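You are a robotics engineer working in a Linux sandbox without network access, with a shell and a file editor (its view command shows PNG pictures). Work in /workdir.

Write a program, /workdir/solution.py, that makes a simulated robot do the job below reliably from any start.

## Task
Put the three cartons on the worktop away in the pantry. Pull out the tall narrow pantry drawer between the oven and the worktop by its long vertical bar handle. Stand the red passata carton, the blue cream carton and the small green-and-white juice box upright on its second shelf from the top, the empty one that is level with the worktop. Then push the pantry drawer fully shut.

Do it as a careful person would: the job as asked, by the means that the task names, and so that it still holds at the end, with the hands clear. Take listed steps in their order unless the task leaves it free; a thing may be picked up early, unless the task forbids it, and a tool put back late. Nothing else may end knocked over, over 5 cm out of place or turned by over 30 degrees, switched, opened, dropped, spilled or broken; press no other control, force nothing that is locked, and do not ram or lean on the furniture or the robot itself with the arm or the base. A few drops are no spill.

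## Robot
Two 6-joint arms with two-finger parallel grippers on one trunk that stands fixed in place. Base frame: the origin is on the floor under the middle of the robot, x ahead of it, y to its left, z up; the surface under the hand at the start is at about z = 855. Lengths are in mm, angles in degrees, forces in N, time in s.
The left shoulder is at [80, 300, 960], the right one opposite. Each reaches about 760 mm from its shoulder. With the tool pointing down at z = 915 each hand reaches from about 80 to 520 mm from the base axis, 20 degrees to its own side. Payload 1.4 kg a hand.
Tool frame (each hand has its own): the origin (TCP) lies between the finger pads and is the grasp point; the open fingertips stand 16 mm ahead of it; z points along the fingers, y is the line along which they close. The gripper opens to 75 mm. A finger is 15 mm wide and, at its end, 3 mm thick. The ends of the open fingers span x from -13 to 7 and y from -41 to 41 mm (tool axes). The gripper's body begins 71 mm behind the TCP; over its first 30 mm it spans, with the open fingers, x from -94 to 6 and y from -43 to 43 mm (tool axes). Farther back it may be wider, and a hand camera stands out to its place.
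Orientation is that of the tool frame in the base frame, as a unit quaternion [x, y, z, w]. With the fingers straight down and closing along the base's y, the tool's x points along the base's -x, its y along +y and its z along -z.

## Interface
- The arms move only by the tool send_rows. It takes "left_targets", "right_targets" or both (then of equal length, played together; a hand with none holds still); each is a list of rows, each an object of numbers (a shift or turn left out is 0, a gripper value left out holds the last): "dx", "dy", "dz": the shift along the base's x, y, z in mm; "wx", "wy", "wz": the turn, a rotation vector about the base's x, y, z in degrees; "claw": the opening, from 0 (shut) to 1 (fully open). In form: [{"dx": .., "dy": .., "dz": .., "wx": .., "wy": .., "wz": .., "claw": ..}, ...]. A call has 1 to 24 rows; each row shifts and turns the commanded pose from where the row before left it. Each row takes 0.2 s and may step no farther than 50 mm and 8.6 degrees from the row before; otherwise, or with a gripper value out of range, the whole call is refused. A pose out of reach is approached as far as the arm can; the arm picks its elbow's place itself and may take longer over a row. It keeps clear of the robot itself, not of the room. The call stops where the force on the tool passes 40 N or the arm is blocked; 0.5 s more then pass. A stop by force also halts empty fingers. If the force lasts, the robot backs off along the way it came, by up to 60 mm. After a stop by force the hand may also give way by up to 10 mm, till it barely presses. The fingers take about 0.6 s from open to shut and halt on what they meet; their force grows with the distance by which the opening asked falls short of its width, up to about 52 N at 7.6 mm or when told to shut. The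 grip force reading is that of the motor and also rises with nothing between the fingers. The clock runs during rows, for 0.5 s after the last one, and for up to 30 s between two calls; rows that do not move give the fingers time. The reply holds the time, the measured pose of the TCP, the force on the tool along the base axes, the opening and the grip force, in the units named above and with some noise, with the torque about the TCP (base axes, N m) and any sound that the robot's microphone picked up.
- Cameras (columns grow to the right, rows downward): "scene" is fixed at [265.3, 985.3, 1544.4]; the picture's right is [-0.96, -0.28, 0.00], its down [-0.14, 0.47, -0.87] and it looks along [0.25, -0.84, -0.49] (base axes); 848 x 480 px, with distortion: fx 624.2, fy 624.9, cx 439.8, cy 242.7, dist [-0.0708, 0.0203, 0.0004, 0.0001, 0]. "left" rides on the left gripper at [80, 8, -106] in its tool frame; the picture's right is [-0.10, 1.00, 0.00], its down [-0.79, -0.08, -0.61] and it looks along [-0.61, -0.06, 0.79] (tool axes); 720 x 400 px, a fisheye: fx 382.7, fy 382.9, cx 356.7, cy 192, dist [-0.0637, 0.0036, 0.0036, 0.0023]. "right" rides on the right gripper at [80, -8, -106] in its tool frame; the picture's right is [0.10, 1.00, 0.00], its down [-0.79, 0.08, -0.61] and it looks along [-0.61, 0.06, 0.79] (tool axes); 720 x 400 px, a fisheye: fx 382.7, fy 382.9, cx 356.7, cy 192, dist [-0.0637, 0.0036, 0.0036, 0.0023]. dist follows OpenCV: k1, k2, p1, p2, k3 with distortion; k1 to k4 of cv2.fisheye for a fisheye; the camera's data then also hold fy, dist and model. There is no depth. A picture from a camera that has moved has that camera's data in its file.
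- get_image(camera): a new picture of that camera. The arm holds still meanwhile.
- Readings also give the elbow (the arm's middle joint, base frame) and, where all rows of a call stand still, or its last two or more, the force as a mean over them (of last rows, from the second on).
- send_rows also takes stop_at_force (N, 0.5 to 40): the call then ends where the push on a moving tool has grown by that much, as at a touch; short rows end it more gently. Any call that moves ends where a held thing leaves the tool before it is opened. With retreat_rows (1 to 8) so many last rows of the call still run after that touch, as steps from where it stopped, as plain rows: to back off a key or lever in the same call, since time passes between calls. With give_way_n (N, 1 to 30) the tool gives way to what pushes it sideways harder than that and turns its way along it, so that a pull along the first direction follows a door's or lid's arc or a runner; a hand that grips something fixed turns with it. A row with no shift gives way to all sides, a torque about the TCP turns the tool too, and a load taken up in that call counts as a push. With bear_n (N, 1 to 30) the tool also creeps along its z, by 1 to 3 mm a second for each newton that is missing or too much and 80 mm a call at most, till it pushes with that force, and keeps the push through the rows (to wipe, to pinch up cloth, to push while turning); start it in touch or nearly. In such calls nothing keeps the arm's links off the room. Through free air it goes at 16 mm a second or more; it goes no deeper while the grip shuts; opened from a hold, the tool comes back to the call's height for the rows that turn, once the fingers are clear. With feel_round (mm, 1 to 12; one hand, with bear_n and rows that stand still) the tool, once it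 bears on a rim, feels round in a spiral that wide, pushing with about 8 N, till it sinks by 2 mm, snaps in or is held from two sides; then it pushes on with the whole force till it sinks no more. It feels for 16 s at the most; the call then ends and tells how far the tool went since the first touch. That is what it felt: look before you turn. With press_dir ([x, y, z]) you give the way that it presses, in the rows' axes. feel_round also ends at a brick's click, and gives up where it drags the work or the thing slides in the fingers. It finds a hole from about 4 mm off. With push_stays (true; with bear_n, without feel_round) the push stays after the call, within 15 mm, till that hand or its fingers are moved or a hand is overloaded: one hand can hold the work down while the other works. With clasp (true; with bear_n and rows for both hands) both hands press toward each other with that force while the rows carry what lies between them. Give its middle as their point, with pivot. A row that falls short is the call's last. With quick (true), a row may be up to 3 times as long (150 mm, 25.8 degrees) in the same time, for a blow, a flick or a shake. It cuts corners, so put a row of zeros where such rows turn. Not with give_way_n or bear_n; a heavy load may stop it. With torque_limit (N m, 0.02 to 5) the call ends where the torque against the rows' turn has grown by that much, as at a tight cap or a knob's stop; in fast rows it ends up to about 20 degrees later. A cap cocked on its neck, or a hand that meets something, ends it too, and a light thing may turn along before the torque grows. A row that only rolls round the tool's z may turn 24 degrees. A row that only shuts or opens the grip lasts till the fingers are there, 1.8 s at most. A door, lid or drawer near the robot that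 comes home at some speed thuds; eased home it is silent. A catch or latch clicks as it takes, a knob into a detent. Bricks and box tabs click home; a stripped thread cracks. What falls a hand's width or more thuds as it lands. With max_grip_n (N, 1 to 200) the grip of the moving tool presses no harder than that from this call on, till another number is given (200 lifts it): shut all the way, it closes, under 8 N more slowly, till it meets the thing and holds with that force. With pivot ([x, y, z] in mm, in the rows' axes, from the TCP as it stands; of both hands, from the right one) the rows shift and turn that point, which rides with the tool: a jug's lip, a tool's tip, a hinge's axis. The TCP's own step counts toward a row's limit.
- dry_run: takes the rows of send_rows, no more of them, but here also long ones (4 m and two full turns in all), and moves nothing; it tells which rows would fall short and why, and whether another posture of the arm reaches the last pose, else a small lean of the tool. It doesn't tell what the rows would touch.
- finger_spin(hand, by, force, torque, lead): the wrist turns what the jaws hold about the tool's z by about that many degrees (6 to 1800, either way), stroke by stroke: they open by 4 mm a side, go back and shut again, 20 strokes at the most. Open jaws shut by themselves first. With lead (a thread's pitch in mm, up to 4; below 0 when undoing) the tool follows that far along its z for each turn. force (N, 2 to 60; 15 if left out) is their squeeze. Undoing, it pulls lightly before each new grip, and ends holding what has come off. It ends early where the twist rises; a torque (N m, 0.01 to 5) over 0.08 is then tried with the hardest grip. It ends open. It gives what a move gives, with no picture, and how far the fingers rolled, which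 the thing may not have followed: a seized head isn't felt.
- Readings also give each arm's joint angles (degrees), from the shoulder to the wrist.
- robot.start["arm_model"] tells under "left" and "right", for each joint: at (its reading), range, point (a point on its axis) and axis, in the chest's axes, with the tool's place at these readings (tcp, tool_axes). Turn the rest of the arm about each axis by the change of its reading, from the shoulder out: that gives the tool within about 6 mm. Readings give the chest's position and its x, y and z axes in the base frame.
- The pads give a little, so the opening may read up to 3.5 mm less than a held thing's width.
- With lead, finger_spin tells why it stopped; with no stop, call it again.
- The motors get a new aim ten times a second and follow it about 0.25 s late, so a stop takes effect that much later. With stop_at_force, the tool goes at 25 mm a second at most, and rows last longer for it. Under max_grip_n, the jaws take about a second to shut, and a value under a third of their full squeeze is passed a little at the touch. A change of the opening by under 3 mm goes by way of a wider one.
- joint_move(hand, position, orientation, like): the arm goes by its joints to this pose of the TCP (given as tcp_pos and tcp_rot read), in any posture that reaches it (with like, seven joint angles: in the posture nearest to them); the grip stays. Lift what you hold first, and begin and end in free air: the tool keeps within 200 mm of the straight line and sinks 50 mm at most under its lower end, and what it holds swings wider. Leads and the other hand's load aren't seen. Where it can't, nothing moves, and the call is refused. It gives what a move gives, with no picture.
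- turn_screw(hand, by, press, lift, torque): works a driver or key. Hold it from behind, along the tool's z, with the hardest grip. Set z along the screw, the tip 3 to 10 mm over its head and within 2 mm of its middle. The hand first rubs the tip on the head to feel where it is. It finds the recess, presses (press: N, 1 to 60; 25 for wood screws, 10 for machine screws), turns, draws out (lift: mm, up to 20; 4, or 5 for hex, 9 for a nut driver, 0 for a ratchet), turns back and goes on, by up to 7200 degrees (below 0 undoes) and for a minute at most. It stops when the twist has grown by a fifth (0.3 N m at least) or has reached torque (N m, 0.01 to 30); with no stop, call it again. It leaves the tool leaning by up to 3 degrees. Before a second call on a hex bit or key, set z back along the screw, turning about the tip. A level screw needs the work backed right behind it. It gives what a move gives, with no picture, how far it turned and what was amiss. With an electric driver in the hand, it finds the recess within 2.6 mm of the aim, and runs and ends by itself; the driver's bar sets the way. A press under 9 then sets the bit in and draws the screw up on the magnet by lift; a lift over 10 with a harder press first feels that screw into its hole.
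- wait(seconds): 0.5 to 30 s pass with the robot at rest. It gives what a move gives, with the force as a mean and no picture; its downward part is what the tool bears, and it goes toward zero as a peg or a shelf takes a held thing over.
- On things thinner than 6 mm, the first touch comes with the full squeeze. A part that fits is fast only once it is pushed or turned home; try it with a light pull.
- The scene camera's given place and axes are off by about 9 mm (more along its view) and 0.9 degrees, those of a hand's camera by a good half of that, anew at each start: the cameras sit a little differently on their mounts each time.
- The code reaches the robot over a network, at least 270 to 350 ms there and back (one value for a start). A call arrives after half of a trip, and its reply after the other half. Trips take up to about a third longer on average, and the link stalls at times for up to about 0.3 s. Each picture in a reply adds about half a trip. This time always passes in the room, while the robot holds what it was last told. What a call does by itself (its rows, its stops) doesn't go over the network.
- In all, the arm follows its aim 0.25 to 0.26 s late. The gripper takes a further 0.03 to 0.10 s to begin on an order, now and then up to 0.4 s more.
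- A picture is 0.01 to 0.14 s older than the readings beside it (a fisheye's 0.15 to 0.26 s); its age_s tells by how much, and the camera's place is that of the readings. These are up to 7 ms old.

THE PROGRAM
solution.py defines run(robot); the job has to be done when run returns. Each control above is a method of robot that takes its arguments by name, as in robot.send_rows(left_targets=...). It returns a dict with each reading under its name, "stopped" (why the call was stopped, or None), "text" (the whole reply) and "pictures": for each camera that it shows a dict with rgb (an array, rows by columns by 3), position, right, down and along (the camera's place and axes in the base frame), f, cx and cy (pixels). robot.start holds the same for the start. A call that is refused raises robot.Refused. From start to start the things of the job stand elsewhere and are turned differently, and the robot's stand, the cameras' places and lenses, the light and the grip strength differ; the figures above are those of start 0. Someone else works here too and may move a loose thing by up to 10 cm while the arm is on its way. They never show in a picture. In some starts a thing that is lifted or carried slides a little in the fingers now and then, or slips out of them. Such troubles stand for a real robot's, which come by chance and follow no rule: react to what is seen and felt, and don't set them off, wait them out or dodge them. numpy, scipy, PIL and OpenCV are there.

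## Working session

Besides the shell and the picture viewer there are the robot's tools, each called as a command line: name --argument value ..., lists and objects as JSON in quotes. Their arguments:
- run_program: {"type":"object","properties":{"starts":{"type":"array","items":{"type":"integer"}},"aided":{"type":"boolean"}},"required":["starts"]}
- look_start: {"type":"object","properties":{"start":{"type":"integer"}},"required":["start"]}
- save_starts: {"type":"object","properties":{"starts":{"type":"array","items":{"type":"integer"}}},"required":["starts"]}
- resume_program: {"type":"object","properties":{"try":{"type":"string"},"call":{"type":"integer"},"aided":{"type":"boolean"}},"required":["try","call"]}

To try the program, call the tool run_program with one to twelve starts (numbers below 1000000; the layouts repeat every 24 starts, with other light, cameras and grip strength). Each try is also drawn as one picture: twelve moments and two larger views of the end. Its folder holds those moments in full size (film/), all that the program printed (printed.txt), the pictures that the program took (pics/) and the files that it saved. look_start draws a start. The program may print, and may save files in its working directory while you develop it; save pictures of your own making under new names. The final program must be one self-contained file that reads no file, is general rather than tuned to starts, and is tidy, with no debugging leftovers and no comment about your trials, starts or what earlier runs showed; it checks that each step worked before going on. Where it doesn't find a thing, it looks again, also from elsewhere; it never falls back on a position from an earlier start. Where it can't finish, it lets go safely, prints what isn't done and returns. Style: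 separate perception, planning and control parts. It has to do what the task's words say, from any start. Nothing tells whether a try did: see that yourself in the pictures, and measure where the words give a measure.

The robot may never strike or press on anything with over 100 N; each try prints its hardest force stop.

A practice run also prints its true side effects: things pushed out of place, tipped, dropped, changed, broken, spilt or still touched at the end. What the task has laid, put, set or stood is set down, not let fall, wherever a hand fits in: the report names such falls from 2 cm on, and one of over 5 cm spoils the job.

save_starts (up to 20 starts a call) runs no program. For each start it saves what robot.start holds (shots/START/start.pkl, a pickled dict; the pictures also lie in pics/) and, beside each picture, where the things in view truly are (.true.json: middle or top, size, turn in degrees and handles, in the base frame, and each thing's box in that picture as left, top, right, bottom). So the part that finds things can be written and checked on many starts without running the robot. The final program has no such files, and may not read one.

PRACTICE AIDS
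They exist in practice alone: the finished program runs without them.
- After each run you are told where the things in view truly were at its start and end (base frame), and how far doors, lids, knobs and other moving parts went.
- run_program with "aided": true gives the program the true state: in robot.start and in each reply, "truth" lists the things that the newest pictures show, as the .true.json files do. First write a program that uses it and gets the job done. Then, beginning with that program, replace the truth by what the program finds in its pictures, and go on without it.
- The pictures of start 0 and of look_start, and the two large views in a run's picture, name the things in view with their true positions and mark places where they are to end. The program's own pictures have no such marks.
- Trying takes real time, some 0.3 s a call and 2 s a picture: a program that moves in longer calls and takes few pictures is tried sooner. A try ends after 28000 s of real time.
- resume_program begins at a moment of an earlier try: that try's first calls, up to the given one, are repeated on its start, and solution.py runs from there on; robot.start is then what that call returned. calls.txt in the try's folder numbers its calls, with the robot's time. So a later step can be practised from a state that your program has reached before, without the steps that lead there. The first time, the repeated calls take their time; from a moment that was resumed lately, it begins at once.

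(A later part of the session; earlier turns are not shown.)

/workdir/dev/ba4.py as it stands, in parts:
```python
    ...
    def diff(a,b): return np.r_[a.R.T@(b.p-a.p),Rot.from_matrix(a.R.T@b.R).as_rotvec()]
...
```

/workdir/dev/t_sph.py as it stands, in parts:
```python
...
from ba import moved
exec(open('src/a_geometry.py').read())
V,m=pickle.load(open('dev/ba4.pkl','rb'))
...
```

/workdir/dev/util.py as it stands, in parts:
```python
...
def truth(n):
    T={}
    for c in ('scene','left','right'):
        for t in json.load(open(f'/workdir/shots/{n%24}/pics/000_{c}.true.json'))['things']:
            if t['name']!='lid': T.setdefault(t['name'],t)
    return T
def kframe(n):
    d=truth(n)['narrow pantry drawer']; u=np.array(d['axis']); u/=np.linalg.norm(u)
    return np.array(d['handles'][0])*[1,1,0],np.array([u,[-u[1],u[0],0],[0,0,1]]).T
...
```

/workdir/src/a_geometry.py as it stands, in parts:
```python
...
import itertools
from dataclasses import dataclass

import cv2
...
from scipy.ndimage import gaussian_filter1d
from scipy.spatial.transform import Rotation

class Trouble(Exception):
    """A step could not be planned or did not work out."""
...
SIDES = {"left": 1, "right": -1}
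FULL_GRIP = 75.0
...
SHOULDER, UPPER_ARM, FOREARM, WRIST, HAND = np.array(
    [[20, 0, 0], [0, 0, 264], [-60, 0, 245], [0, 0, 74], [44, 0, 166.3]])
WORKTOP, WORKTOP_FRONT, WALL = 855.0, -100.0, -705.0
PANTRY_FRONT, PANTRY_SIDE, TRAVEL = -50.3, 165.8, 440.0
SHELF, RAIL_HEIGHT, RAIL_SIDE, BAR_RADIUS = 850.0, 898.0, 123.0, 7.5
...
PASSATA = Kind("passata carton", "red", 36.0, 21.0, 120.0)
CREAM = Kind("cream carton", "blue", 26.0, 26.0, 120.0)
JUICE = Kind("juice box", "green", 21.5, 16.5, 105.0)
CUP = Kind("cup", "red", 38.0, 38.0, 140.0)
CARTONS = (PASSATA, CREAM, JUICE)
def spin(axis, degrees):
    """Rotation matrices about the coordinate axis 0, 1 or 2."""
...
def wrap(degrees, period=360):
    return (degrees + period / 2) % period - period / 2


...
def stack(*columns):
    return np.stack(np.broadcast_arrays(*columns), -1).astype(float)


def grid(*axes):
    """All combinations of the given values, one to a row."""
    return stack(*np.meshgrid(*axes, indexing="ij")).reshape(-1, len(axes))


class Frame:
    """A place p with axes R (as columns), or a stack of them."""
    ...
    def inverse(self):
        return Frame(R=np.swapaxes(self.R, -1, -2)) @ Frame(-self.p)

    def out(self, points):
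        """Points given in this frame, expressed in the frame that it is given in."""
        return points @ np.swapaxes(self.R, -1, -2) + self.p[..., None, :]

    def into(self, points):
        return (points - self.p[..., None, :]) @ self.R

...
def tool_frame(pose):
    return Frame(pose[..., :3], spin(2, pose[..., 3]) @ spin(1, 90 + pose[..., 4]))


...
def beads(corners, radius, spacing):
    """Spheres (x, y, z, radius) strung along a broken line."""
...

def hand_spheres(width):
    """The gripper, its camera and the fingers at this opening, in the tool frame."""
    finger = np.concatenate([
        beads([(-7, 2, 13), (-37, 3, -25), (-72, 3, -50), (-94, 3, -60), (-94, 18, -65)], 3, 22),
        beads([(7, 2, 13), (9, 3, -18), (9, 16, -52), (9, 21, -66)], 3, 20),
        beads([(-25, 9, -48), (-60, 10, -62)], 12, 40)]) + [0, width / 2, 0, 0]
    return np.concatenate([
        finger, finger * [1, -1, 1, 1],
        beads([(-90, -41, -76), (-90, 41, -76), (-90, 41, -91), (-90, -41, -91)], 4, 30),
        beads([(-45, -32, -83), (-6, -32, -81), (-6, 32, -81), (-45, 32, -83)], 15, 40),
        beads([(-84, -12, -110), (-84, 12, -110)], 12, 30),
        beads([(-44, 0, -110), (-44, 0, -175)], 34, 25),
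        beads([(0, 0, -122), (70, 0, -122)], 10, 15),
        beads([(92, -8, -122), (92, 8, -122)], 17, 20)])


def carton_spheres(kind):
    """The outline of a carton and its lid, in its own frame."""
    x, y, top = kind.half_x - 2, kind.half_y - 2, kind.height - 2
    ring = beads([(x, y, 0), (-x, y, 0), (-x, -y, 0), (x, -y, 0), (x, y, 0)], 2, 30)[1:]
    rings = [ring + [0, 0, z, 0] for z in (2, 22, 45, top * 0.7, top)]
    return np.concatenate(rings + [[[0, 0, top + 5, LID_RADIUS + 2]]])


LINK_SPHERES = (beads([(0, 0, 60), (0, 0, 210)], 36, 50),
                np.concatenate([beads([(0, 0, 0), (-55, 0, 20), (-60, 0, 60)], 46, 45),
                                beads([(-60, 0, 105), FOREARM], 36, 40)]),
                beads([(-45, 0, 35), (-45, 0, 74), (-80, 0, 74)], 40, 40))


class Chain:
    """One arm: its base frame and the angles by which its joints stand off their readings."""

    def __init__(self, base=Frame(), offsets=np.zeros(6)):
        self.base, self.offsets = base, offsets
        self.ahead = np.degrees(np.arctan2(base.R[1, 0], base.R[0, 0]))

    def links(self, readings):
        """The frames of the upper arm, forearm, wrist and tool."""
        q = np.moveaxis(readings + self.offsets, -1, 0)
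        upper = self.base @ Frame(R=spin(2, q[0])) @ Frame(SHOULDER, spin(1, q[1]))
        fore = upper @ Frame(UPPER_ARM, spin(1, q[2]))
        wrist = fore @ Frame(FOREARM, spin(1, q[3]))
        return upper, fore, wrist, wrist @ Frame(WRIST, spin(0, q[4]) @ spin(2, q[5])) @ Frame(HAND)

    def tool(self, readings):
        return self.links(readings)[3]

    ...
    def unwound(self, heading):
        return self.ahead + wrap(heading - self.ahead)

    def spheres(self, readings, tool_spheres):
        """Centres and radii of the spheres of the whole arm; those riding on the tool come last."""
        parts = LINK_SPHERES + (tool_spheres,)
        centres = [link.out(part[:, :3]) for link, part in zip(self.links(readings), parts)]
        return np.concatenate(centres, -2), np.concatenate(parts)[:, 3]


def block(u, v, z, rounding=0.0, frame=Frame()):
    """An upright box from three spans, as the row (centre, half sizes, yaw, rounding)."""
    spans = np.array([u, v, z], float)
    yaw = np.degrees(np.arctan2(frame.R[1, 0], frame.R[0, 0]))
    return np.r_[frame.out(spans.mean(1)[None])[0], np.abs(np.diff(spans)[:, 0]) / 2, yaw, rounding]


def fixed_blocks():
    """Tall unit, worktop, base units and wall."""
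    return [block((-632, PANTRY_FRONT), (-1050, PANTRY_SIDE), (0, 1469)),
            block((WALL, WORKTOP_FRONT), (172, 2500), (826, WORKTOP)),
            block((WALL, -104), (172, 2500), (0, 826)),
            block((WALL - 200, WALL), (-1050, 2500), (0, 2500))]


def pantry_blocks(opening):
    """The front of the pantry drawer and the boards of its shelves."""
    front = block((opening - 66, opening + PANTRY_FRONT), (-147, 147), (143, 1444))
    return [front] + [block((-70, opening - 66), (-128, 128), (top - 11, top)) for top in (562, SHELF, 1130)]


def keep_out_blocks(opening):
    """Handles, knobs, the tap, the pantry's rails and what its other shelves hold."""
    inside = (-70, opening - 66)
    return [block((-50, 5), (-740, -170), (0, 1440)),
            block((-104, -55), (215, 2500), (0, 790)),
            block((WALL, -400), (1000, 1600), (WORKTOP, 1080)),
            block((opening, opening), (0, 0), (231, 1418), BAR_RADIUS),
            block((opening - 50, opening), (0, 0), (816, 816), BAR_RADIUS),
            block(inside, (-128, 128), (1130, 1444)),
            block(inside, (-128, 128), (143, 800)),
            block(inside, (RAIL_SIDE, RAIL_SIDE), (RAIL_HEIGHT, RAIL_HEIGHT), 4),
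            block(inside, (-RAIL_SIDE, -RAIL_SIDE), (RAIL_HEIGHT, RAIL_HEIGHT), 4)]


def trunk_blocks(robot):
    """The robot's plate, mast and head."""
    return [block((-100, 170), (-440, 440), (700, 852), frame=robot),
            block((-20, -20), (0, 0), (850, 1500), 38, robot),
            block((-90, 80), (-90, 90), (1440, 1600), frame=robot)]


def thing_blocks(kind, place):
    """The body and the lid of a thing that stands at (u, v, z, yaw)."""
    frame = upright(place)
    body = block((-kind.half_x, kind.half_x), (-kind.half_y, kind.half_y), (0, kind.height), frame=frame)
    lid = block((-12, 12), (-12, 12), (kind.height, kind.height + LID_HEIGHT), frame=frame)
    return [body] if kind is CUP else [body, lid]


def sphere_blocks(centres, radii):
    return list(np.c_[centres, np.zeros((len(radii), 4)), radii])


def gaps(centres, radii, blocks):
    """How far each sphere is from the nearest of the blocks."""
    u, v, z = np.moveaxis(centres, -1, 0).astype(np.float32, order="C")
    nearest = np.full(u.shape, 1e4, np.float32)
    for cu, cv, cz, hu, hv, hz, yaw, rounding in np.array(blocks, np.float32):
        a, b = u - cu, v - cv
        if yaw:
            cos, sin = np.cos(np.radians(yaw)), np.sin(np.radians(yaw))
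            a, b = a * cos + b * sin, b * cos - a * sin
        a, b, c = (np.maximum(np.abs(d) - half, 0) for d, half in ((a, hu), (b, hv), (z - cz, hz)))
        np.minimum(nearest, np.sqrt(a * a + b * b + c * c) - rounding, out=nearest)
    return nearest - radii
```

View /workdir/pics/a.png

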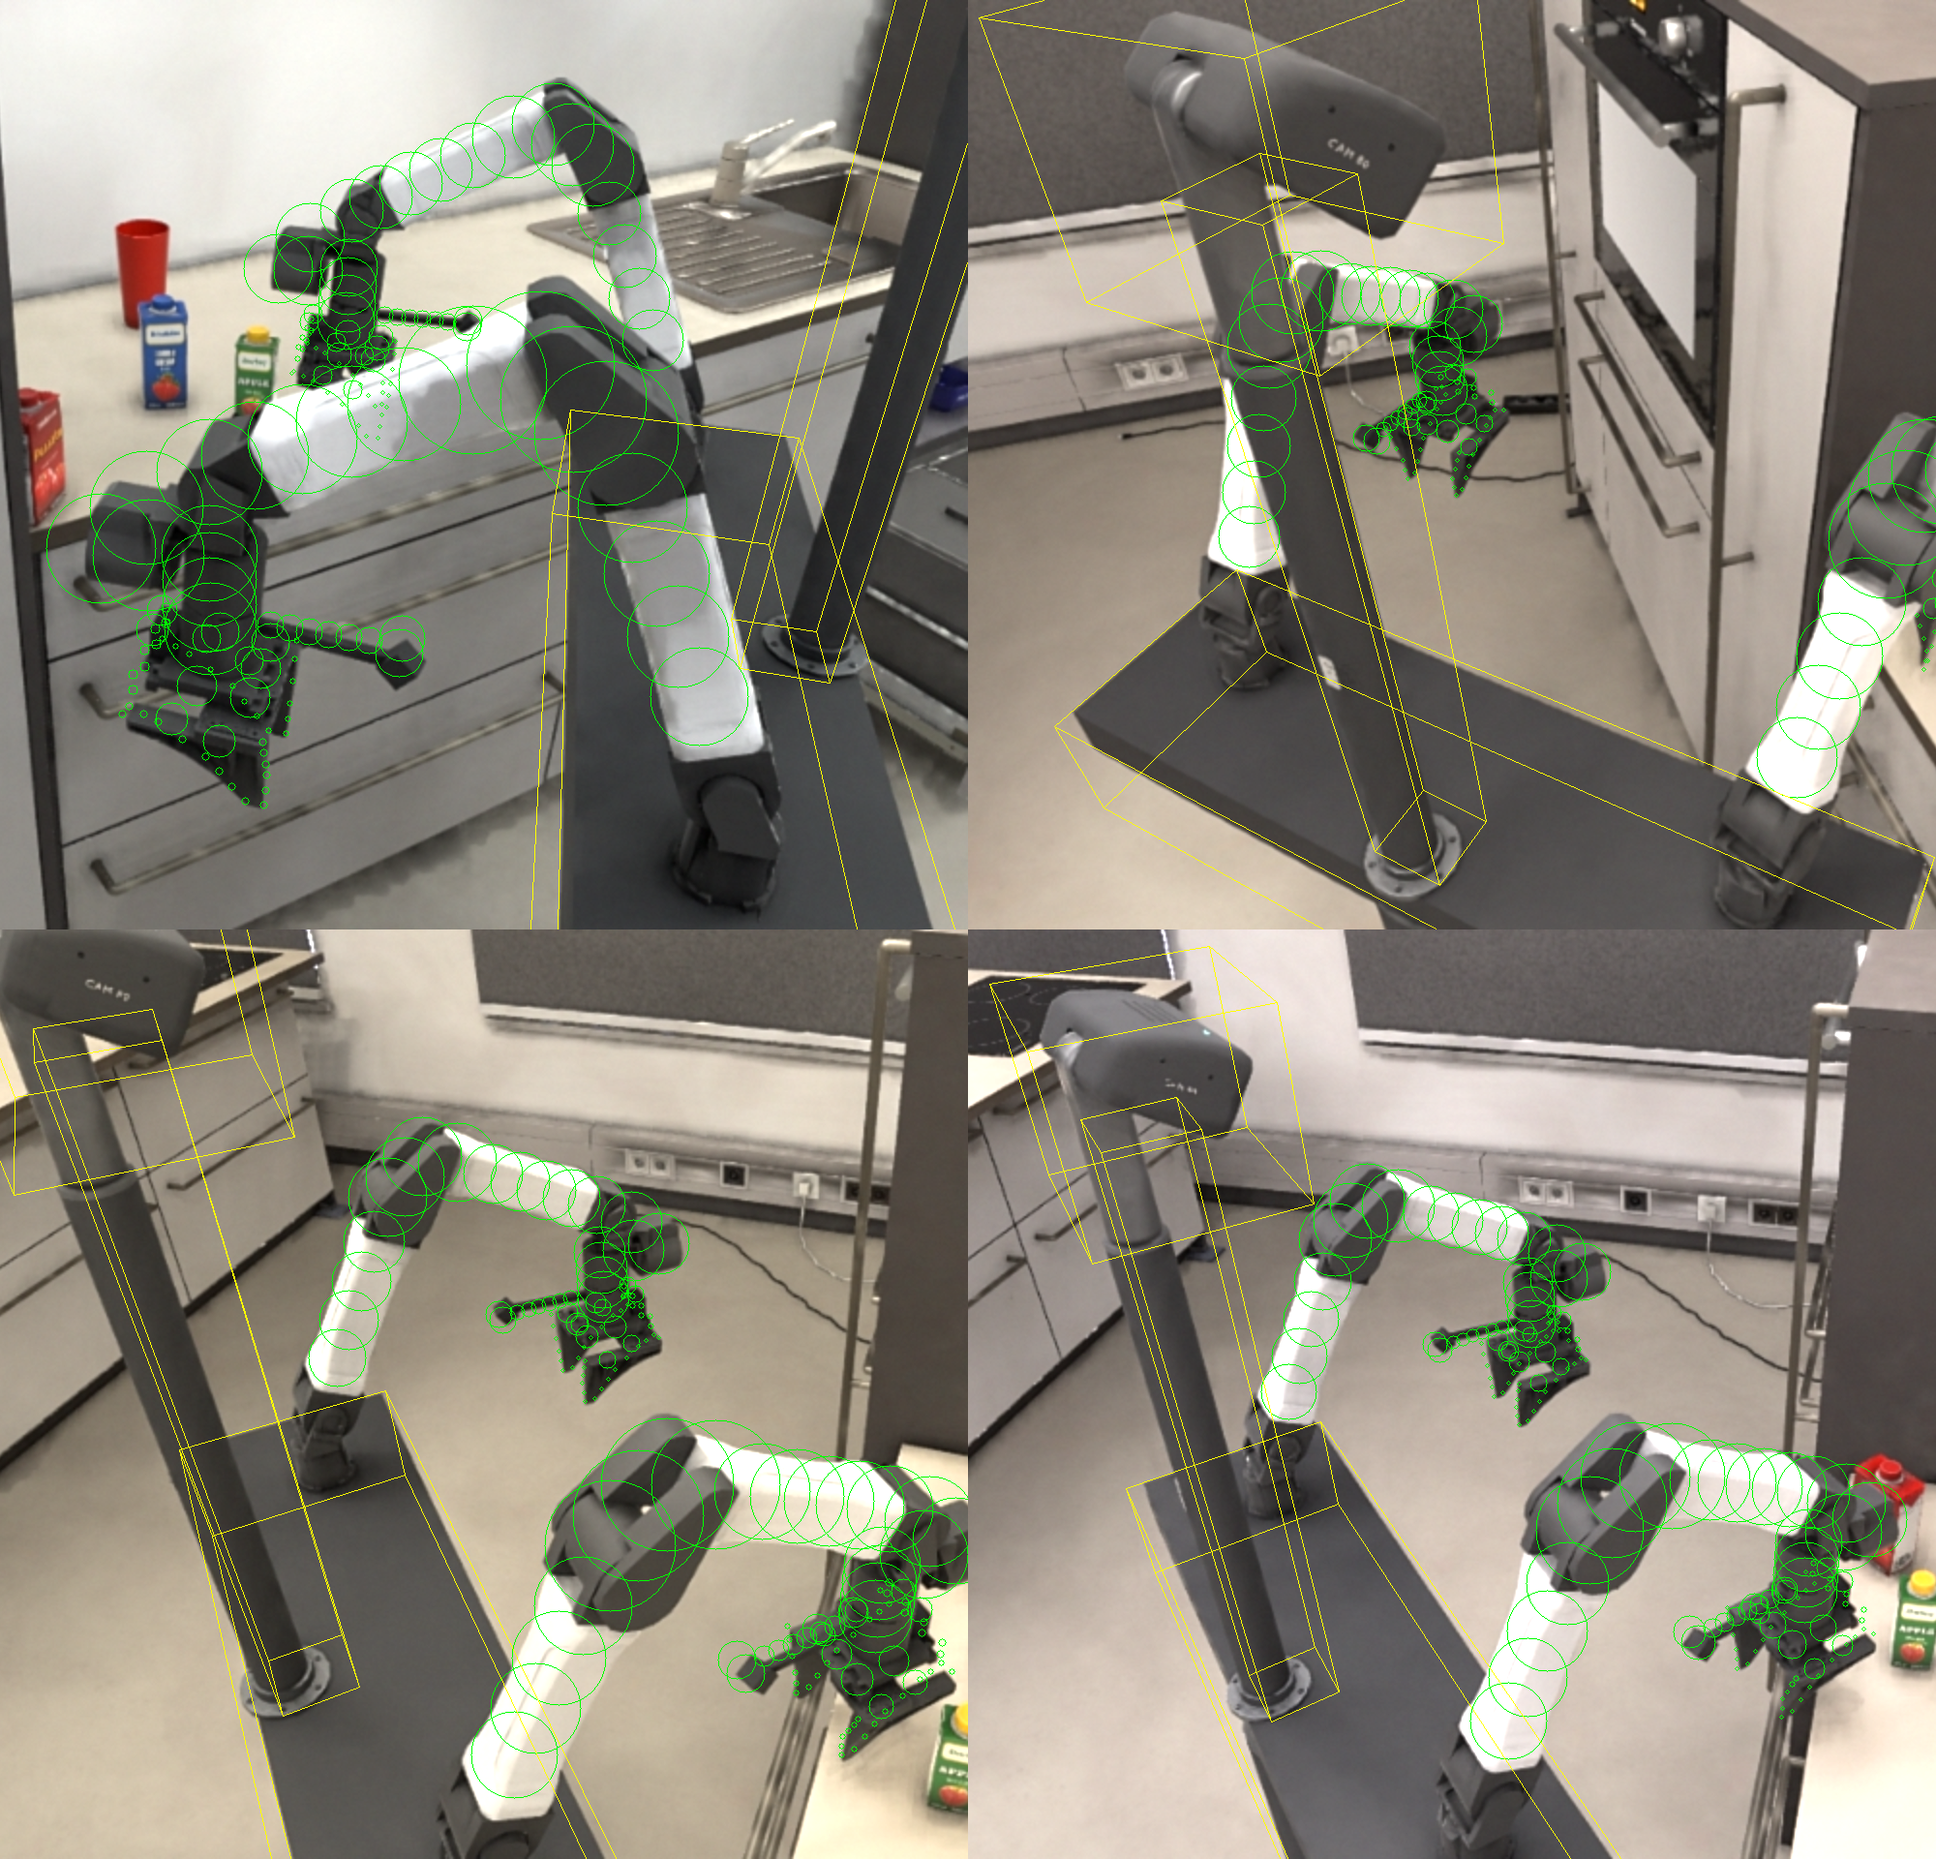

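```bash
cd /workdir
python3 - <<'EOF'
s=open('src/a_geometry.py').read()
s=s.replace("(-60, 0, 60)], 46, 45)","(-60, 0, 45)], 54, 45)").replace("block((-20, -20), (0, 0), (850, 1500), 38, robot)","block((-28, -28), (0, 0), (850, 1500), 38, robot)")
s=s.replace("(-440, 440), (700, 852)","(-440, 440), (810, 852)")
s=s.replace("beads([(-45, 0, 35), (-45, 0, 74), (-80, 0, 74)], 40, 40))","beads([(-25, 0, 40), (-40, 0, 74), (-72, 0, 74)], 41, 40))")
s=s.replace('''def gaps(centres, radii, blocks):
    """How far each sphere is from the nearest of the blocks."""
    u, v, z = np.moveaxis(centres, -1, 0).astype(np.float32, order="C")
    nearest = np.full(u.shape, 1e4, np.float32)
    for cu, cv, cz, hu, hv, hz, yaw, rounding in np.array(blocks, np.float32):
''','''def gaps(centres, radii, blocks, far=60):
    """How far each sphere is from the nearest of the blocks, or `far` if that is less."""
    u, v, z = points = np.moveaxis(centres, -1, 0).astype(np.float32, order="C")
    low, high = points.reshape(3, -1).min(1), points.reshape(3, -1).max(1)
    blocks = np.array(blocks, np.float32)
    extent = blocks[:, 3:6] + blocks[:, [4, 3, 5]] * (blocks[:, 6:7] != 0) * [1, 1, 0] + blocks[:, 7:]
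    apart = np.maximum(np.abs(blocks[:, :3] - (low + high) / 2) - extent - (high - low) / 2, 0)
    nearest = np.full(u.shape, 1e4, np.float32)
    for cu, cv, cz, hu, hv, hz, yaw, rounding in blocks[np.linalg.norm(apart, axis=1) < far + np.max(radii)]:
''').replace("    return nearest - radii\n","    return np.minimum(nearest - radii, far)\n")
s=s.replace("from scipy.spatial.transform","from scipy.sparse.csgraph import dijkstra\nfrom scipy.spatial.transform")
s=s.replace('''    def spheres(self, readings, tool_spheres):
        """Centres and radii of the spheres of the whole arm; those riding on the tool come last."""
        parts = LINK_SPHERES + (tool_spheres,)
        centres = [link.out(part[:, :3]) for link, part in zip(self.links(readings), parts)]
        return np.concatenate(centres, -2), np.concatenate(parts)[:, 3]
''','''    def blocks(self, readings):
        """The whole arm as an obstacle."""
        parts = LINK_SPHERES + (HAND_BULK,)
        spheres = [np.c_[link.out(part[:, :3]), np.zeros((len(part), 4)), part[:, 3]]
                   for link, part in zip(self.links(readings), parts)]
        return list(np.concatenate(spheres))
''')
s=s.replace('''

class Chain:''','''HAND_BULK = np.array([(-44, 0, -150, 40), (-45, 0, -70, 72), (-5, 30, -15, 32), (-5, -30, -15, 32),
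                      (35, 0, -122, 25), (92, 0, -122, 25)], float)


class Chain:''').replace("41, 40))\nHAND_BULK","41, 40))\nHAND_BULK")
s=s.replace('''def sphere_blocks(centres, radii):
    return list(np.c_[centres, np.zeros((len(radii), 4)), radii])


''','')
s=s.replace('''    """The robot's plate, mast and head."""
    return [block((-100, 170), (-440, 440), (810, 852), frame=robot),
''','''    """The robot's plate, the feet of its arms, its mast and its head."""
    return [block((-100, 170), (-440, 440), (810, 852), frame=robot),
            block((60, 60), (300, 300), (850, 880), 48, robot),
            block((60, 60), (-300, -300), (850, 880), 48, robot),
''')
open('src/a_geometry.py','w').write(s)
EOF
cat > src/c_planning.py <<'EOF'
# ======================================================================================================
# Planning
# ======================================================================================================

METRIC = np.array([1, 1, 1, 3.5, 3.5])
LEAST_GAP, LEAST_SLACK = 4.0, 1.0
CARRY_LIFT, BAR_GRIP, BAR_DEPTH, BAR_STANDOFF = 35.0, 46.0, 5.0, 65.0
RELAY_COST = 10.0


def gap_cost(gap):
    return np.where(gap < LEAST_GAP, np.inf, 12 * np.exp((LEAST_GAP - np.maximum(gap, 0)) / 7))


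def slack_cost(slack):
    return np.where(slack < LEAST_SLACK, np.inf, 5 * np.exp((LEAST_SLACK - np.maximum(slack, 0)) / 6))


def backed_off(pose, distance):
    """The pose, drawn back along its fingers."""
    shift = -tool_frame(pose).R[..., 2] * distance
    return pose + np.concatenate([shift, np.zeros(shift.shape[:-1] + (2,))], -1)


@dataclass(frozen=True)
class Hold:
    """How a carton sits in the fingers: they point along its x (quarter 0) or y (quarter 1) with this pitch,
    and the TCP is `height` over its foot and `back` short of its middle."""
    kind: Kind
    quarter: int
    pitch: float
    height: float
    back: float

    @property
    def depth(self):
        return (self.kind.half_x, self.kind.half_y)[self.quarter]

    @property
    def width(self):
        return 2 * (self.kind.half_y, self.kind.half_x)[self.quarter]

    def pose(self, u, v, z, heading, tilt=0):
        """The hand's pose with the carton's foot at (u, v, z) and its top leaning toward the hand by `tilt`."""
        R = spin(2, heading) @ spin(1, -np.asarray(tilt))
        tcp = stack(u, v, z) + R @ np.array([-self.back, 0, self.height])
        return stack(*np.moveaxis(tcp, -1, 0), heading, self.pitch - tilt)

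    def place(self, pose):
        """Where the carton is with the hand at this pose."""
        foot = (tool_frame(pose) @ self.carton()).p
        return stack(*np.moveaxis(foot, -1, 0), pose[..., 3] - 90 * self.quarter)

    def carton(self):
        """The carton's frame in the tool frame."""
        return tool_frame(self.pose(0, 0, 0, 90 * self.quarter)).inverse()

    def load(self):
        spheres = carton_spheres(self.kind)
        return np.c_[self.carton().out(spheres[:, :3]), spheres[:, 3]]

    @cached_property
    def spheres(self):
        return np.concatenate([hand_spheres(self.width), self.load()])

    @cached_property
    def standoff(self):
        """How far the hand must draw back to be clear of the carton."""
        distances = np.arange(40, 160, 10.0)
        fingers = hand_spheres(0)
        tools = tool_frame(backed_off(self.pose(0, 0, 0, np.full(len(distances), 90 * self.quarter)),
                                      distances[:, None]))
        gap = gaps(tools.out(fingers[:, :3]), fingers[:, 3], thing_blocks(self.kind, np.zeros(4))).min(1)
        return distances[np.argmax(gap > 22)]

    @cached_property
    def cost(self):
        """Low where the grip is near the centre of mass and the palm is clear of the carton."""
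        load = self.load()
        palm = (load[:, 2] - load[:, 3]).min() + 64
        sway = abs(self.back) / 6 + max(0.0, self.kind.height * 0.52 - self.height) / 6
        return float(gap_cost(palm + 3)) + sway + max(0.0, self.height - self.kind.height + 32) / 6


@cache
def holds_of(kind):
    holds = []
    for quarter, pitch, below, back in itertools.product(
            (0, 1), (8, 15, 21, 26, 32, 42, 56, 72, 88), (66, 57, 47, 36, 25), (0, 0.25, 0.5)):
        depth = (kind.half_x, kind.half_y)[quarter]
        hold = Hold(kind, quarter, pitch, kind.height - below, back * depth)
        square = quarter and kind.half_x == kind.half_y
        if hold.width < FULL_GRIP - 15 and not square and hold.cost < 8:
            holds.append(hold)
    return holds


@dataclass
class Move:
    """A planned part of the job: poses to go through in straight lines, and what that costs."""
    cost: float = np.inf
    side: str = None
    hold: Hold = None
    poses: np.ndarray = None


def cheapest(moves):
    return min(moves, key=lambda move: move.cost, default=Move())


class Space:
    """What one arm can do among a set of obstacles."""

    def __init__(self, side, chain, blocks):
        self.side, self.chain, self.blocks = side, chain, blocks

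    def gap(self, readings, spheres):
        """The least distance from the obstacles, and of the hand from its own upper arm."""
        *links, tool = self.chain.links(readings)
        arm = np.concatenate([link.out(part[:, :3]) for link, part in zip(links, LINK_SPHERES)], -2)
        hand = tool.out(spheres[:, :3])
        own = block((0, 0), (0, 0), (-30, UPPER_ARM[2]), 42)
        return np.min([gaps(arm, np.concatenate(LINK_SPHERES)[:, 3], self.blocks).min(-1),
                       gaps(hand, spheres[:, 3], self.blocks).min(-1),
                       gaps(links[0].into(hand), spheres[:, 3], [own]).min(-1)], 0)

    def margins(self, poses, spheres):
        readings = self.chain.readings(tool_frame(poses))
        return self.gap(readings, spheres), self.chain.slack(readings)

    def costs(self, stages, cost=0.0, keep=None):
        """The cost of candidates that each pass through all stages (poses, spheres on the tool).
        With `keep`, only so many of the best are followed from one stage to the next."""
        readings = [self.chain.readings(tool_frame(poses)) for poses, _ in stages]
        cost = cost + 2 * slack_cost(np.min([self.chain.slack(q) for q in readings], 0))
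        for q, (_, spheres) in zip(readings, stages):
            alive = np.flatnonzero(np.isfinite(cost))
            if not len(alive):
                break
            cost[alive] += gap_cost(self.gap(q[alive], spheres))
            if keep:
                cost[np.argsort(cost)[keep:]] = np.inf
        return cost

    def around(self, turn, radius, z, swing, pitch):
        """Poses given by their direction and distance from the arm's base."""
        turn = turn + self.chain.ahead
        u, v = self.chain.base.p[:2]
        return stack(u + radius * np.cos(np.radians(turn)), v + radius * np.sin(np.radians(turn)),
                     z, turn + swing, pitch)

    def route(self, start, goal, spheres, level=False):
        """Poses that lead clear of everything from start to goal; `level` keeps a load from tipping."""
        rng = np.random.default_rng(0)
        ends = np.array([start, goal])
        end_gaps, end_slacks = self.margins(ends, spheres)

        def usable(poses, margin):
            gap, slack = self.margins(poses, spheres)
            away = np.linalg.norm((poses[:, None] - ends) * METRIC, axis=2)
            return ((gap > np.minimum(margin, (end_gaps - 3 + away * 0.15).min(1)))
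                    & (slack > np.minimum(3, (end_slacks - 1.5 + away * 0.02).min(1))))

        def passable(a, b, margin):
            poses = np.linspace(a, b, int(np.linalg.norm((b - a) * METRIC) / 12) + 2)
            steps = np.diff(self.chain.readings(tool_frame(poses)), axis=0)
            return np.abs(steps).max() < 12 and usable(poses, margin).all()

        for margin, count in ((30, 600), (20, 1500), (12, 3000), (6, 6000)):
            if passable(start, goal, margin):
                return ends[1:]
            line = start + (goal - start) * rng.choice([0, 1, *np.linspace(0, 1, 9)], (count, 1))
            spread = rng.choice([25, 60, 130, 220], (count, 1)) / METRIC * [1, 1, 0.6, 0.8, 0.5 * (not level)]
            nodes = line + rng.normal(size=(count, 5)) * spread
            nodes = nodes[nodes[:, 2] > ends[:, 2].min() - 5]
            nodes = np.concatenate([ends, nodes[usable(nodes, margin + 3)][:700]])
            path = shortest_path(nodes, lambda a, b: passable(a, b, margin))
            if path is not None:
                return path
        raise Trouble(f"no free way for the {self.side} arm")


def shortest_path(nodes, passable):
    """A short way from the first node to the second. Links are only tested once a way needs them."""
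    lengths = np.linalg.norm((nodes[:, None] - nodes) * METRIC, axis=2)
    weights = np.where(lengths <= np.sort(lengths, 1)[:, :20][:, -1:], lengths ** 1.2 + 20, 0)
    weights = np.maximum(weights, weights.T)
    tested = {}
    while len(tested) < 500:
        before = dijkstra(weights, indices=0, return_predecessors=True)[1]
        if before[1] < 0:
            return None
        way = [1]
        while way[0]:
            way.insert(0, before[way[0]])
        for i, j in zip(way, way[1:]):
            if (i, j) not in tested:
                tested[i, j] = passable(nodes[i], nodes[j])
            if not tested[i, j]:
                weights[i, j] = weights[j, i] = 0
        if all(tested[link] for link in zip(way, way[1:])):
            short = []
            while len(way) > 1:
                skip = next(k for k in range(len(way) - 1, 0, -1) if k == 1 or passable(nodes[way[0]], nodes[way[k]]))
                way = way[skip:]
                short.append(way[0])
            return nodes[short]
    return None


class Planner:
    """Plans for the world as it is known at one moment."""

    def __init__(self, robot, chains, opening, places):
        self.robot, self.chains, self.opening, self.places = robot, chains, opening, places
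        self.shelf_moves = {}

    def space(self, side, without=None, opening=None, extra=()):
        opening = self.opening if opening is None else opening
        blocks = fixed_blocks() + pantry_blocks(opening) + keep_out_blocks(opening) + trunk_blocks(self.robot)
        if without != "bar":
            blocks.append(block((opening, opening), (0, 0), (231, 1418), BAR_RADIUS))
        for kind, place in self.places.items():
            if kind != without:
                blocks += thing_blocks(kind, place + [(opening - self.opening) * on_shelf(place), 0, 0, 0])
        return Space(side, self.chains[side], blocks + list(extra))

    def park(self, side):
        """A folded pose, turned aside from the work and from wherever the drawer may go."""
        space = self.space(side, extra=[block((0, TRAVEL + 20), (-150, 150), (0, 1450))])
        turns = np.arange(0, 110, 10)
        poses = space.around(turns * SIDES[side], 300, 1120, 0, 40)
        gap, slack = space.margins(poses, hand_spheres(FULL_GRIP))
        return poses[np.argmin(np.abs(turns - 70) / 10 - gap + slack_cost(slack))]

    # ---- the drawer

    def stroke(self, side, openings, whole):
        """Poses that hold the bar at each opening, with a pose clear of the bar at either end.
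        Unless `whole`, the stroke may stop short where going on would be awkward."""
        chain, fingers = self.chains[side], hand_spheres(BAR_GRIP)
        grips = grid((940, 1010, 1080), (0, 12), np.arange(100, 261, 5))
        headings = chain.unwound(grips[:, 2])
        change = np.abs(headings[:, None] - headings)
        turning = np.where((grips[:, None, :2] == grips[:, :2]).all(2) & (change < 11), (change / 10) ** 2, np.inf)
        best, ways, total = Move(), None, None
        for step, opening in enumerate(openings):
            if step and not whole and not self.drawer_fits(opening):
                break
            space = self.space(side, "bar", opening)
            poses = backed_off(stack(opening, 0, grips[:, 0], headings, grips[:, 1]), -BAR_DEPTH)
            clear = backed_off(poses, BAR_STANDOFF)
            holding = space.costs([(poses, fingers)]) / 2 + np.abs(grips[:, 2] - 180) / 150
            leaving = space.costs([(clear, fingers)]) + holding
            if step == 0:
                ways, total = np.stack([clear, poses], 1), leaving + np.abs(grips[:, 0] - 1010) / 70
            else:
                before = np.argmin(total + turning, 1)
                ways = np.concatenate([ways[before], poses[:, None]], 1)
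                total = (total + turning).min(1) + holding
            i = np.argmin(total + leaving)
            if step == len(openings) - 1 or not whole:
                cost = total[i] + leaving[i] + (openings[-1] - opening) * 0.3
                best = cheapest([best, Move(cost, side, None, np.r_[ways[i], clear[i:i + 1]])])
        return best

    def drawer_fits(self, opening):
        """Whether the drawer, pulled out so far, stays clear of the robot's trunk."""
        front = beads([(-55, -147, 835), (-55, 147, 835), (-55, 0, 835), (0, 0, 835), (0, 0, 960)], 8, 15)
        return gaps(front[:, :3] + [opening, 0, 0], front[:, 3], trunk_blocks(self.robot)).min() > 25

    def pull(self):
        openings = np.linspace(self.opening, TRAVEL - 15, 18)
        return cheapest(self.stroke(side, openings, False) for side in SIDES)

    def push(self):
        openings = np.linspace(self.opening, 0, int(self.opening / 25) + 2)
        return cheapest(self.stroke(side, openings, True) for side in SIDES)

    # ---- the cartons

    def grasps(self, space, hold, places, skews):
        """For each place, the cost and the poses (clear, grasp, lifted) of the best way to take this hold."""
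        period = 90 if hold.kind.half_x == hold.kind.half_y else 180
        options = grid(np.arange(0, 360, period), skews)
        u, v, z, yaw = places.T[:, :, None]
        heading = space.chain.unwound(yaw + 90 * hold.quarter + options.sum(1))
        grasp = hold.pose(u, v, z, heading).reshape(-1, 5)
        clear, lifted = backed_off(grasp, hold.standoff), grasp + [0, 0, CARRY_LIFT, 0, 0]
        skew = np.radians(np.abs(options[:, 1]))
        spare = FULL_GRIP / 2 - hold.width / 2 * np.cos(skew) - hold.depth * np.sin(skew)
        cost = np.tile(gap_cost(spare + 2) - gap_cost(spare.max() + 2) + np.degrees(skew) / 6, len(places))
        fingers = hand_spheres(FULL_GRIP)
        cost = space.costs([(grasp, fingers), (clear, fingers), (lifted, hold.spheres)], cost)
        cost = cost.reshape(len(places), -1)
        best = np.arange(len(places)) * len(options) + cost.argmin(1)
        return cost.min(1), np.stack([clear, grasp, lifted], 1)[best]

    def picks(self, kind, sides=SIDES):
        """Ways to take the carton from where it stands, the best first."""
        moves = []
        for side in sides:
            space = self.space(side, kind)
            for hold in holds_of(kind):
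                cost, poses = self.grasps(space, hold, self.places[kind][None], (0, -8, 8, -15, 15, -22, 22))
                if np.isfinite(cost[0]):
                    moves.append(Move(cost[0] + hold.cost, side, hold, poses[0]))
        return sorted(moves, key=lambda move: move.cost)

    def shelve(self, side, hold):
        """Poses (outside, over the rail, inside, low, down, clear) that stand the held carton on the shelf.
        It may go in foot first, which keeps the hand from under the shelf above. Places fill from the back."""
        if (side, hold) in self.shelf_moves:
            return self.shelf_moves[side, hold]
        space = self.space(side, hold.kind)
        u, inset, heading, style = grid(np.arange(0, self.opening - 95, 20), (9, 18, 32, 60),
                                        np.arange(-150, -29, 10), (0, 1, 2)).T
        lift, tilt = np.array([(70, 0), (78, 12), (86, 24)])[style.astype(int)].T
        reach = np.abs(np.sin(np.radians(heading))) * hold.depth + np.abs(np.cos(np.radians(heading))) * hold.width / 2
        v = RAIL_SIDE - 4 - reach - inset
        outside, over, inside = (hold.pose(u, at, SHELF + lift, heading, tilt)
                                 for at in (RAIL_SIDE + reach + 35, RAIL_SIDE, v))
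        low, down = hold.pose(u, v, SHELF + 22, heading), hold.pose(u, v, SHELF, heading)
        clear = backed_off(down, hold.standoff)
        fingers = hand_spheres(release_width(hold))
        stages = [(down, fingers), (low, hold.spheres), (inside, hold.spheres), (over, hold.spheres),
                  ((inside + low) / 2, hold.spheres), (outside, hold.spheres), (clear, fingers)]
        cost = space.costs(stages, u / 30 + tilt / 12, keep=240)
        move = Move()
        if np.isfinite(cost).any():
            i = np.argmin(cost)
            move = Move(cost[i], side, hold, np.array([outside[i], over[i], inside[i], low[i], down[i], clear[i]]))
        self.shelf_moves[side, hold] = move
        return move

    def direct(self, picks):
        """The best of these picks for going straight on to the shelf."""
        best = Move()
        for pick in picks:
            if pick.cost < best.cost and pick.hold.pitch < 50:
                total = pick.cost + self.shelve(pick.side, pick.hold).cost
                best = cheapest([best, replace(pick, cost=total)])
        return best

    def onward(self, kind):
        """Places on the worktop, with the cost of bringing the carton from each of them to the shelf."""
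        u, v, yaw = grid((0, 12, 30, 60, 110, 170), np.arange(240, 720, 40), np.arange(0, 180, 15)).T
        reach = np.abs(np.cos(np.radians(yaw))) * kind.half_x + np.abs(np.sin(np.radians(yaw))) * kind.half_y
        places = stack(WORKTOP_FRONT - 8 - reach - u, v, WORKTOP, yaw)
        total = np.full(len(places), np.inf)
        for side in SIDES:
            space = self.space(side, kind)
            rated = [(hold.cost + self.shelve(side, hold).cost, hold) for hold in holds_of(kind) if hold.pitch < 40]
            rated.sort(key=lambda pair: pair[0])
            for cost, hold in rated:
                if cost < total.min() + 3:
                    total = np.minimum(total, cost + self.grasps(space, hold, places, (0,))[0])
        total += 3 * np.exp(-u / 10)
        best = np.argsort(total)[:150]
        best = best[np.isfinite(total[best])]
        return places[best], total[best]

    def set_aside(self, side, hold, onward):
        """Poses (lifted, down, clear) that stand the held carton where it can be taken anew."""
        places, costs = onward
        if not len(places):
            return Move()
        cost, poses = self.grasps(self.space(side, hold.kind), hold, places, (0,))
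        i = np.argmin(cost + costs)
        return Move(cost[i] + costs[i], side, hold, poses[i, ::-1])

    def relayed(self, picks, onward):
        """The best of these picks for setting the carton down somewhere better."""
        best = Move()
        for pick in picks[:40]:
            total = pick.cost + self.set_aside(pick.side, pick.hold, onward).cost + RELAY_COST
            best = cheapest([best, replace(pick, cost=total)])
        return best


def on_shelf(place):
    return abs(place[1]) < RAIL_SIDE


def release_width(hold):
    return min(FULL_GRIP, hold.width + 24)


EOF
python3 - <<'EOF'
s=open('/workdir/src/a_geometry.py').read()
s=s.replace("from dataclasses import dataclass\n","from dataclasses import dataclass, replace\nfrom functools import cache, cached_property\n")
s=s.replace("            block((opening, opening), (0, 0), (231, 1418), BAR_RADIUS),\n","")
s=s.replace("def hand_spheres(width)","@cache\ndef hand_spheres(width)").replace("def carton_spheres(kind)","@cache\ndef carton_spheres(kind)")
open('/workdir/src/a_geometry.py','w').write(s)
EOF
cat > dev/lib.py <<'EOF'
import sys,os,glob,time,pickle,json
os.environ.setdefault('OMP_NUM_THREADS','1'); os.environ.setdefault('OPENBLAS_NUM_THREADS','1')
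sys.path.insert(0,'/workdir/dev'); sys.path.insert(0,'/workdir')
import util
from util import truth,kframe,start,loadpic
os.system('cd /workdir && cat src/[a-e]_*.py > dev/_sol%d.py'%os.getpid())
import importlib; S=importlib.import_module('_sol%d'%os.getpid())
import atexit; atexit.register(lambda p='/workdir/dev/_sol%d.py'%os.getpid(): os.remove(p))
globals().update({k:v for k,v in vars(S).items() if not k.startswith('__')})
np.set_printoptions(linewidth=200,suppress=True,precision=1)
NAMES={'passata carton':PASSATA,'double cream carton':CREAM,'juice box':JUICE,'red cup':CUP}
def true_robot(n):
    o,R=kframe(n); return Frame(o,R).inverse()
def true_places(n,T=None):
    rob=true_robot(n); T=T or truth(n); a=np.degrees(np.arctan2(rob.R[1,0],rob.R[0,0])); out={}
    for k,kind in NAMES.items():
        if k in T: out[kind]=np.r_[rob.out(np.array([T[k]['centre']]))[0,:2],T[k].get('foot_top_z',[855])[0],wrap(T[k]['yaw']+a)]
    return out
EOF
cat > dev/t_plan.py <<'EOF'
from lib import *
def hs(h): return f'q{h.quarter} p{h.pitch} h{h.height:.0f} b{h.back:.0f}'
for n in map(int,sys.argv[1:]):
    rob=true_robot(n); ch={h:Chain(rob@Frame((60,300*s,960))) for h,s in SIDES.items()}; places=true_places(n)
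    t=time.time(); P=Planner(rob,ch,0,places); m=P.pull(); op=(tool_frame(m.poses[-2]).p-tool_frame(m.poses[-2]).R[:,2]*BAR_DEPTH)[0]
    print(f'== {n} pull {m.side} cost {m.cost:.1f} op {op:.0f}',m.poses[1],m.poses[-2],f'{time.time()-t:.1f}s',[P.park(s) for s in SIDES])
    left=list(CARTONS); steps=0
    while left and steps<8:
        steps+=1; t=time.time(); P=Planner(rob,ch,op,places); pk={k:P.picks(k) for k in left}
        d=cheapest(P.direct(pk[k]) for k in left); t1=time.time()-t
        if d.cost<40+8*(3-len(left)):
            s=P.shelve(d.side,d.hold); k=d.hold.kind; places[k]=d.hold.place(s.poses[-2]); left.remove(k)
            print(f'   {k.name:15s} direct {d.side} {hs(d.hold)} cost {d.cost:.1f} (hold {d.hold.cost:.1f} shelf {s.cost:.1f}) grasp',d.poses[1],'->',s.poses[-2],'tilt',d.hold.pitch-s.poses[0][4],f'{t1:.1f}s'); continue
        k=min(left,key=lambda k:pk[k][0].cost if pk[k] else 1e9)
        if not pk[k]: print('   NO PICK',[k.name for k in left]); break
        on=P.onward(k); r=P.relayed(pk[k],on); d=P.direct(pk[k])
        if d.cost<r.cost:
            s=P.shelve(d.side,d.hold); k=d.hold.kind; places[k]=d.hold.place(s.poses[-2]); left.remove(k)
            print(f'   {k.name:15s} DIRECT {d.side} {hs(d.hold)} cost {d.cost:.1f} (hold {d.hold.cost:.1f} shelf {s.cost:.1f}) relay {r.cost:.1f} grasp',d.poses[1],'->',s.poses[-2],'tilt',d.hold.pitch-s.poses[0][4],f'{time.time()-t:.1f}s'); continue
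        if not np.isfinite(r.cost): print('   NO RELAY',k.name,len(on[0])); break
        s=P.set_aside(r.side,r.hold,on); places[k]=r.hold.place(s.poses[1])
        print(f'   {k.name:15s} relay {r.side} {hs(r.hold)} cost {r.cost:.1f} (direct {d.cost:.1f} pick {pk[k][0].cost:.1f} onward {on[1][0]:.1f}) grasp',r.poses[1],'->',s.poses[1],f'{time.time()-t:.1f}s')
    m=Planner(rob,ch,op,places).push(); print(f'   push {m.side} {m.cost:.1f}',flush=True)
EOF
(python3 dev/t_plan.py 0 3 8 > /tmp/a.txt 2>&1 & python3 dev/t_plan.py 1 12 23 > /tmp/b.txt 2>&1; wait); cat /tmp/a.txt /tmp/b.txt
```

```text
== 0 pull left cost 10.7 op 425 [  -5.    -0.4 1010.  -175.     0. ] [ 420.7   -2.5 1010.  -150.     0. ] 0.3s [array([ 691.8,  165.8, 1120. ,  -65. ,   40. ]), array([-131.2,  988.7, 1120. , -205. ,   40. ])]
   juice box       relay right q0 p32 h69 b0 cost 17.9 (direct 45.0 pick 0.6 onward 7.1) grasp [-194.5  516.9  924.  -133.    32. ] -> [-159.5  440.   924.  -180.    32. ] 24.2s
   juice box       direct left q0 p15 h80 b0 cost 7.0 (hold 1.2 shelf 5.3) grasp [-159.5  440.   935.  -180.    15. ] -> [  20.    61.2  930.  -110.    15. ] tilt 24.0 9.8s
   cream carton    relay right q0 p32 h84 b0 cost 21.1 (direct inf pick 0.6 onward 10.3) grasp [-301.9  449.   939.  -113.    32. ] -> [-164.  440.  939.  -90.   32.] 10.9s
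   cream carton    direct left q0 p8 h84 b0 cost 10.2 (hold 0.1 shelf 9.8) grasp [-164.  440.  939. -180.    8.] -> [ 120.    56.9  934.  -100.     8. ] tilt 12.0 8.3s
   NO PICK ['passata carton']
   push left 10.7
== 3 pull left cost 9.0 op 425 [  -5.    -0.4 1010.  -175.     0. ] [ 420.3   -1.7 1010.  -160.     0. ] 0.4s [array([ 741.3,  116.3, 1120. ,  -65. ,   40. ]), array([ -81.7,  939.3, 1120. , -205. ,   40. ])]
   cream carton    direct right q0 p15 h95 b13 cost 13.6 (hold 3.4 shelf 9.0) grasp [-270.7  477.7  950.  -172.    15. ] -> [ 80.  88. 945. -90.  15.] tilt 12.0 11.7s
   juice box       direct right q0 p15 h80 b0 cost 18.4 (hold 1.2 shelf 12.5) grasp [-183.8  626.5  935.  -186.    15. ] -> [180.   79.5 930.  -90.   15. ] tilt 12.0 8.0s
   passata carton  direct right q0 p15 h95 b18 cost 32.6 (hold 4.2 shelf 15.5) grasp [-265.9  370.6  950.  -191.    15. ] -> [260.  83. 945. -90.  15.] tilt 12.0 0.6s
   push left 9.2
== 8 pull left cost 25.5 op 375 [  -4.9   -0.  1079.  -180.    12. ] [ 370.3   -1.3 1079.  -165.    12. ] 0.5s [array([ 591.1, -161. , 1120. ,  -85. ,   40. ]), array([-131.2,  688.9, 1120. , -205. ,   40. ])]
   juice box       direct right q1 p26 h69 b4 cost 15.0 (hold 0.8 shelf 10.9) grasp [-173.4  499.6  924.  -229.    26. ] -> [ 40.   88.6 919.  -90.   26. ] tilt 12.0 19.8s
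   cream carton    direct right q0 p21 h95 b13 cost 27.1 (hold 3.4 shelf 16.7) grasp [-462.   290.1  950.  -118.    21. ] -> [140.  88. 945. -90.  21.] tilt 12.0 6.0s
   passata carton  direct right q0 p21 h95 b18 cost 31.4 (hold 4.2 shelf 22.9) grasp [-349.7  253.5  950.  -179.    21. ] -> [220.  83. 945. -90.  21.] tilt 12.0 3.8s
   push left 10.0
== 1 pull right cost 31.6 op 425 [  -1.7   -4.6 1079.  -110.    12. ] [ 423.7   -4.7 1079.  -105.    12. ] 0.5s [array([ 926.9,  329.4, 1120. ,  -20. ,   40. ]), array([-236.9,  329.4, 1120. , -160. ,   40. ])]
   cream carton    direct right q0 p21 h84 b13 cost 21.7 (hold 2.2 shelf 16.0) grasp [-299.6  320.   939.  -198.    21. ] -> [260.  88. 934. -90.  21.] tilt 12.0 10.2s
   passata carton  direct right q0 p21 h95 b18 cost 41.3 (hold 4.2 shelf 22.2) grasp [-194.8  424.9  950.  -218.    21. ] -> [160.  83. 945. -90.  21.] tilt 12.0 5.5s
   juice box       direct right q0 p21 h80 b11 cost 35.1 (hold 3.0 shelf 30.5) grasp [-306.5  483.4  935.  -233.    21. ] -> [  65.4   92.4  930.  -120.    21. ] tilt 12.0 7.1s
   push right 32.1
== 12 pull left cost 44.5 op 300 [  -4.9   -0.  1079.  -180.    12. ] [ 295.2    0.8 1079.  -190.    12. ] 0.3s [array([ 538.1, -260.7, 1120. ,  -95. ,   40. ]), array([-131.9,  589.2, 1120. , -205. ,   40. ])]
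   passata carton  direct right q0 p26 h63 b18 cost 26.6 (hold 3.5 shelf 20.6) grasp [-240.3  363.5  918.  -198.    26. ] -> [ 40.  83. 913. -90.  26.] tilt 0.0 8.0s
   juice box       direct right q0 p26 h69 b11 cost 29.5 (hold 1.8 shelf 26.6) grasp [-368.7  401.8  924.  -164.    26. ] -> [120.   90.2 919.  -90.   26. ] tilt 0.0 8.6s
   NO RELAY cream carton 0
   push left 6.7
== 23 pull left cost 9.0 op 425 [  -5.    -0.4 1010.  -175.     0. ] [ 420.3   -1.7 1010.  -160.     0. ] 0.3s [array([ 741.3,  116.3, 1120. ,  -65. ,   40. ]), array([ -81.7,  939.3, 1120. , -205. ,   40. ])]
   juice box       direct right q1 p21 h80 b8 cost 15.9 (hold 2.6 shelf 12.0) grasp [-160.5  317.9  935.   -95.    21. ] -> [140.   92.8 930.  -90.   21. ] tilt 12.0 4.9s
   passata carton  direct right q0 p15 h95 b18 cost 20.6 (hold 4.2 shelf 14.0) grasp [-127.3  242.6  950.   -81.    15. ] -> [240.  83. 945. -90.  15.] tilt 12.0 3.4s
   NO PICK ['cream carton']
   push left 9.2
```

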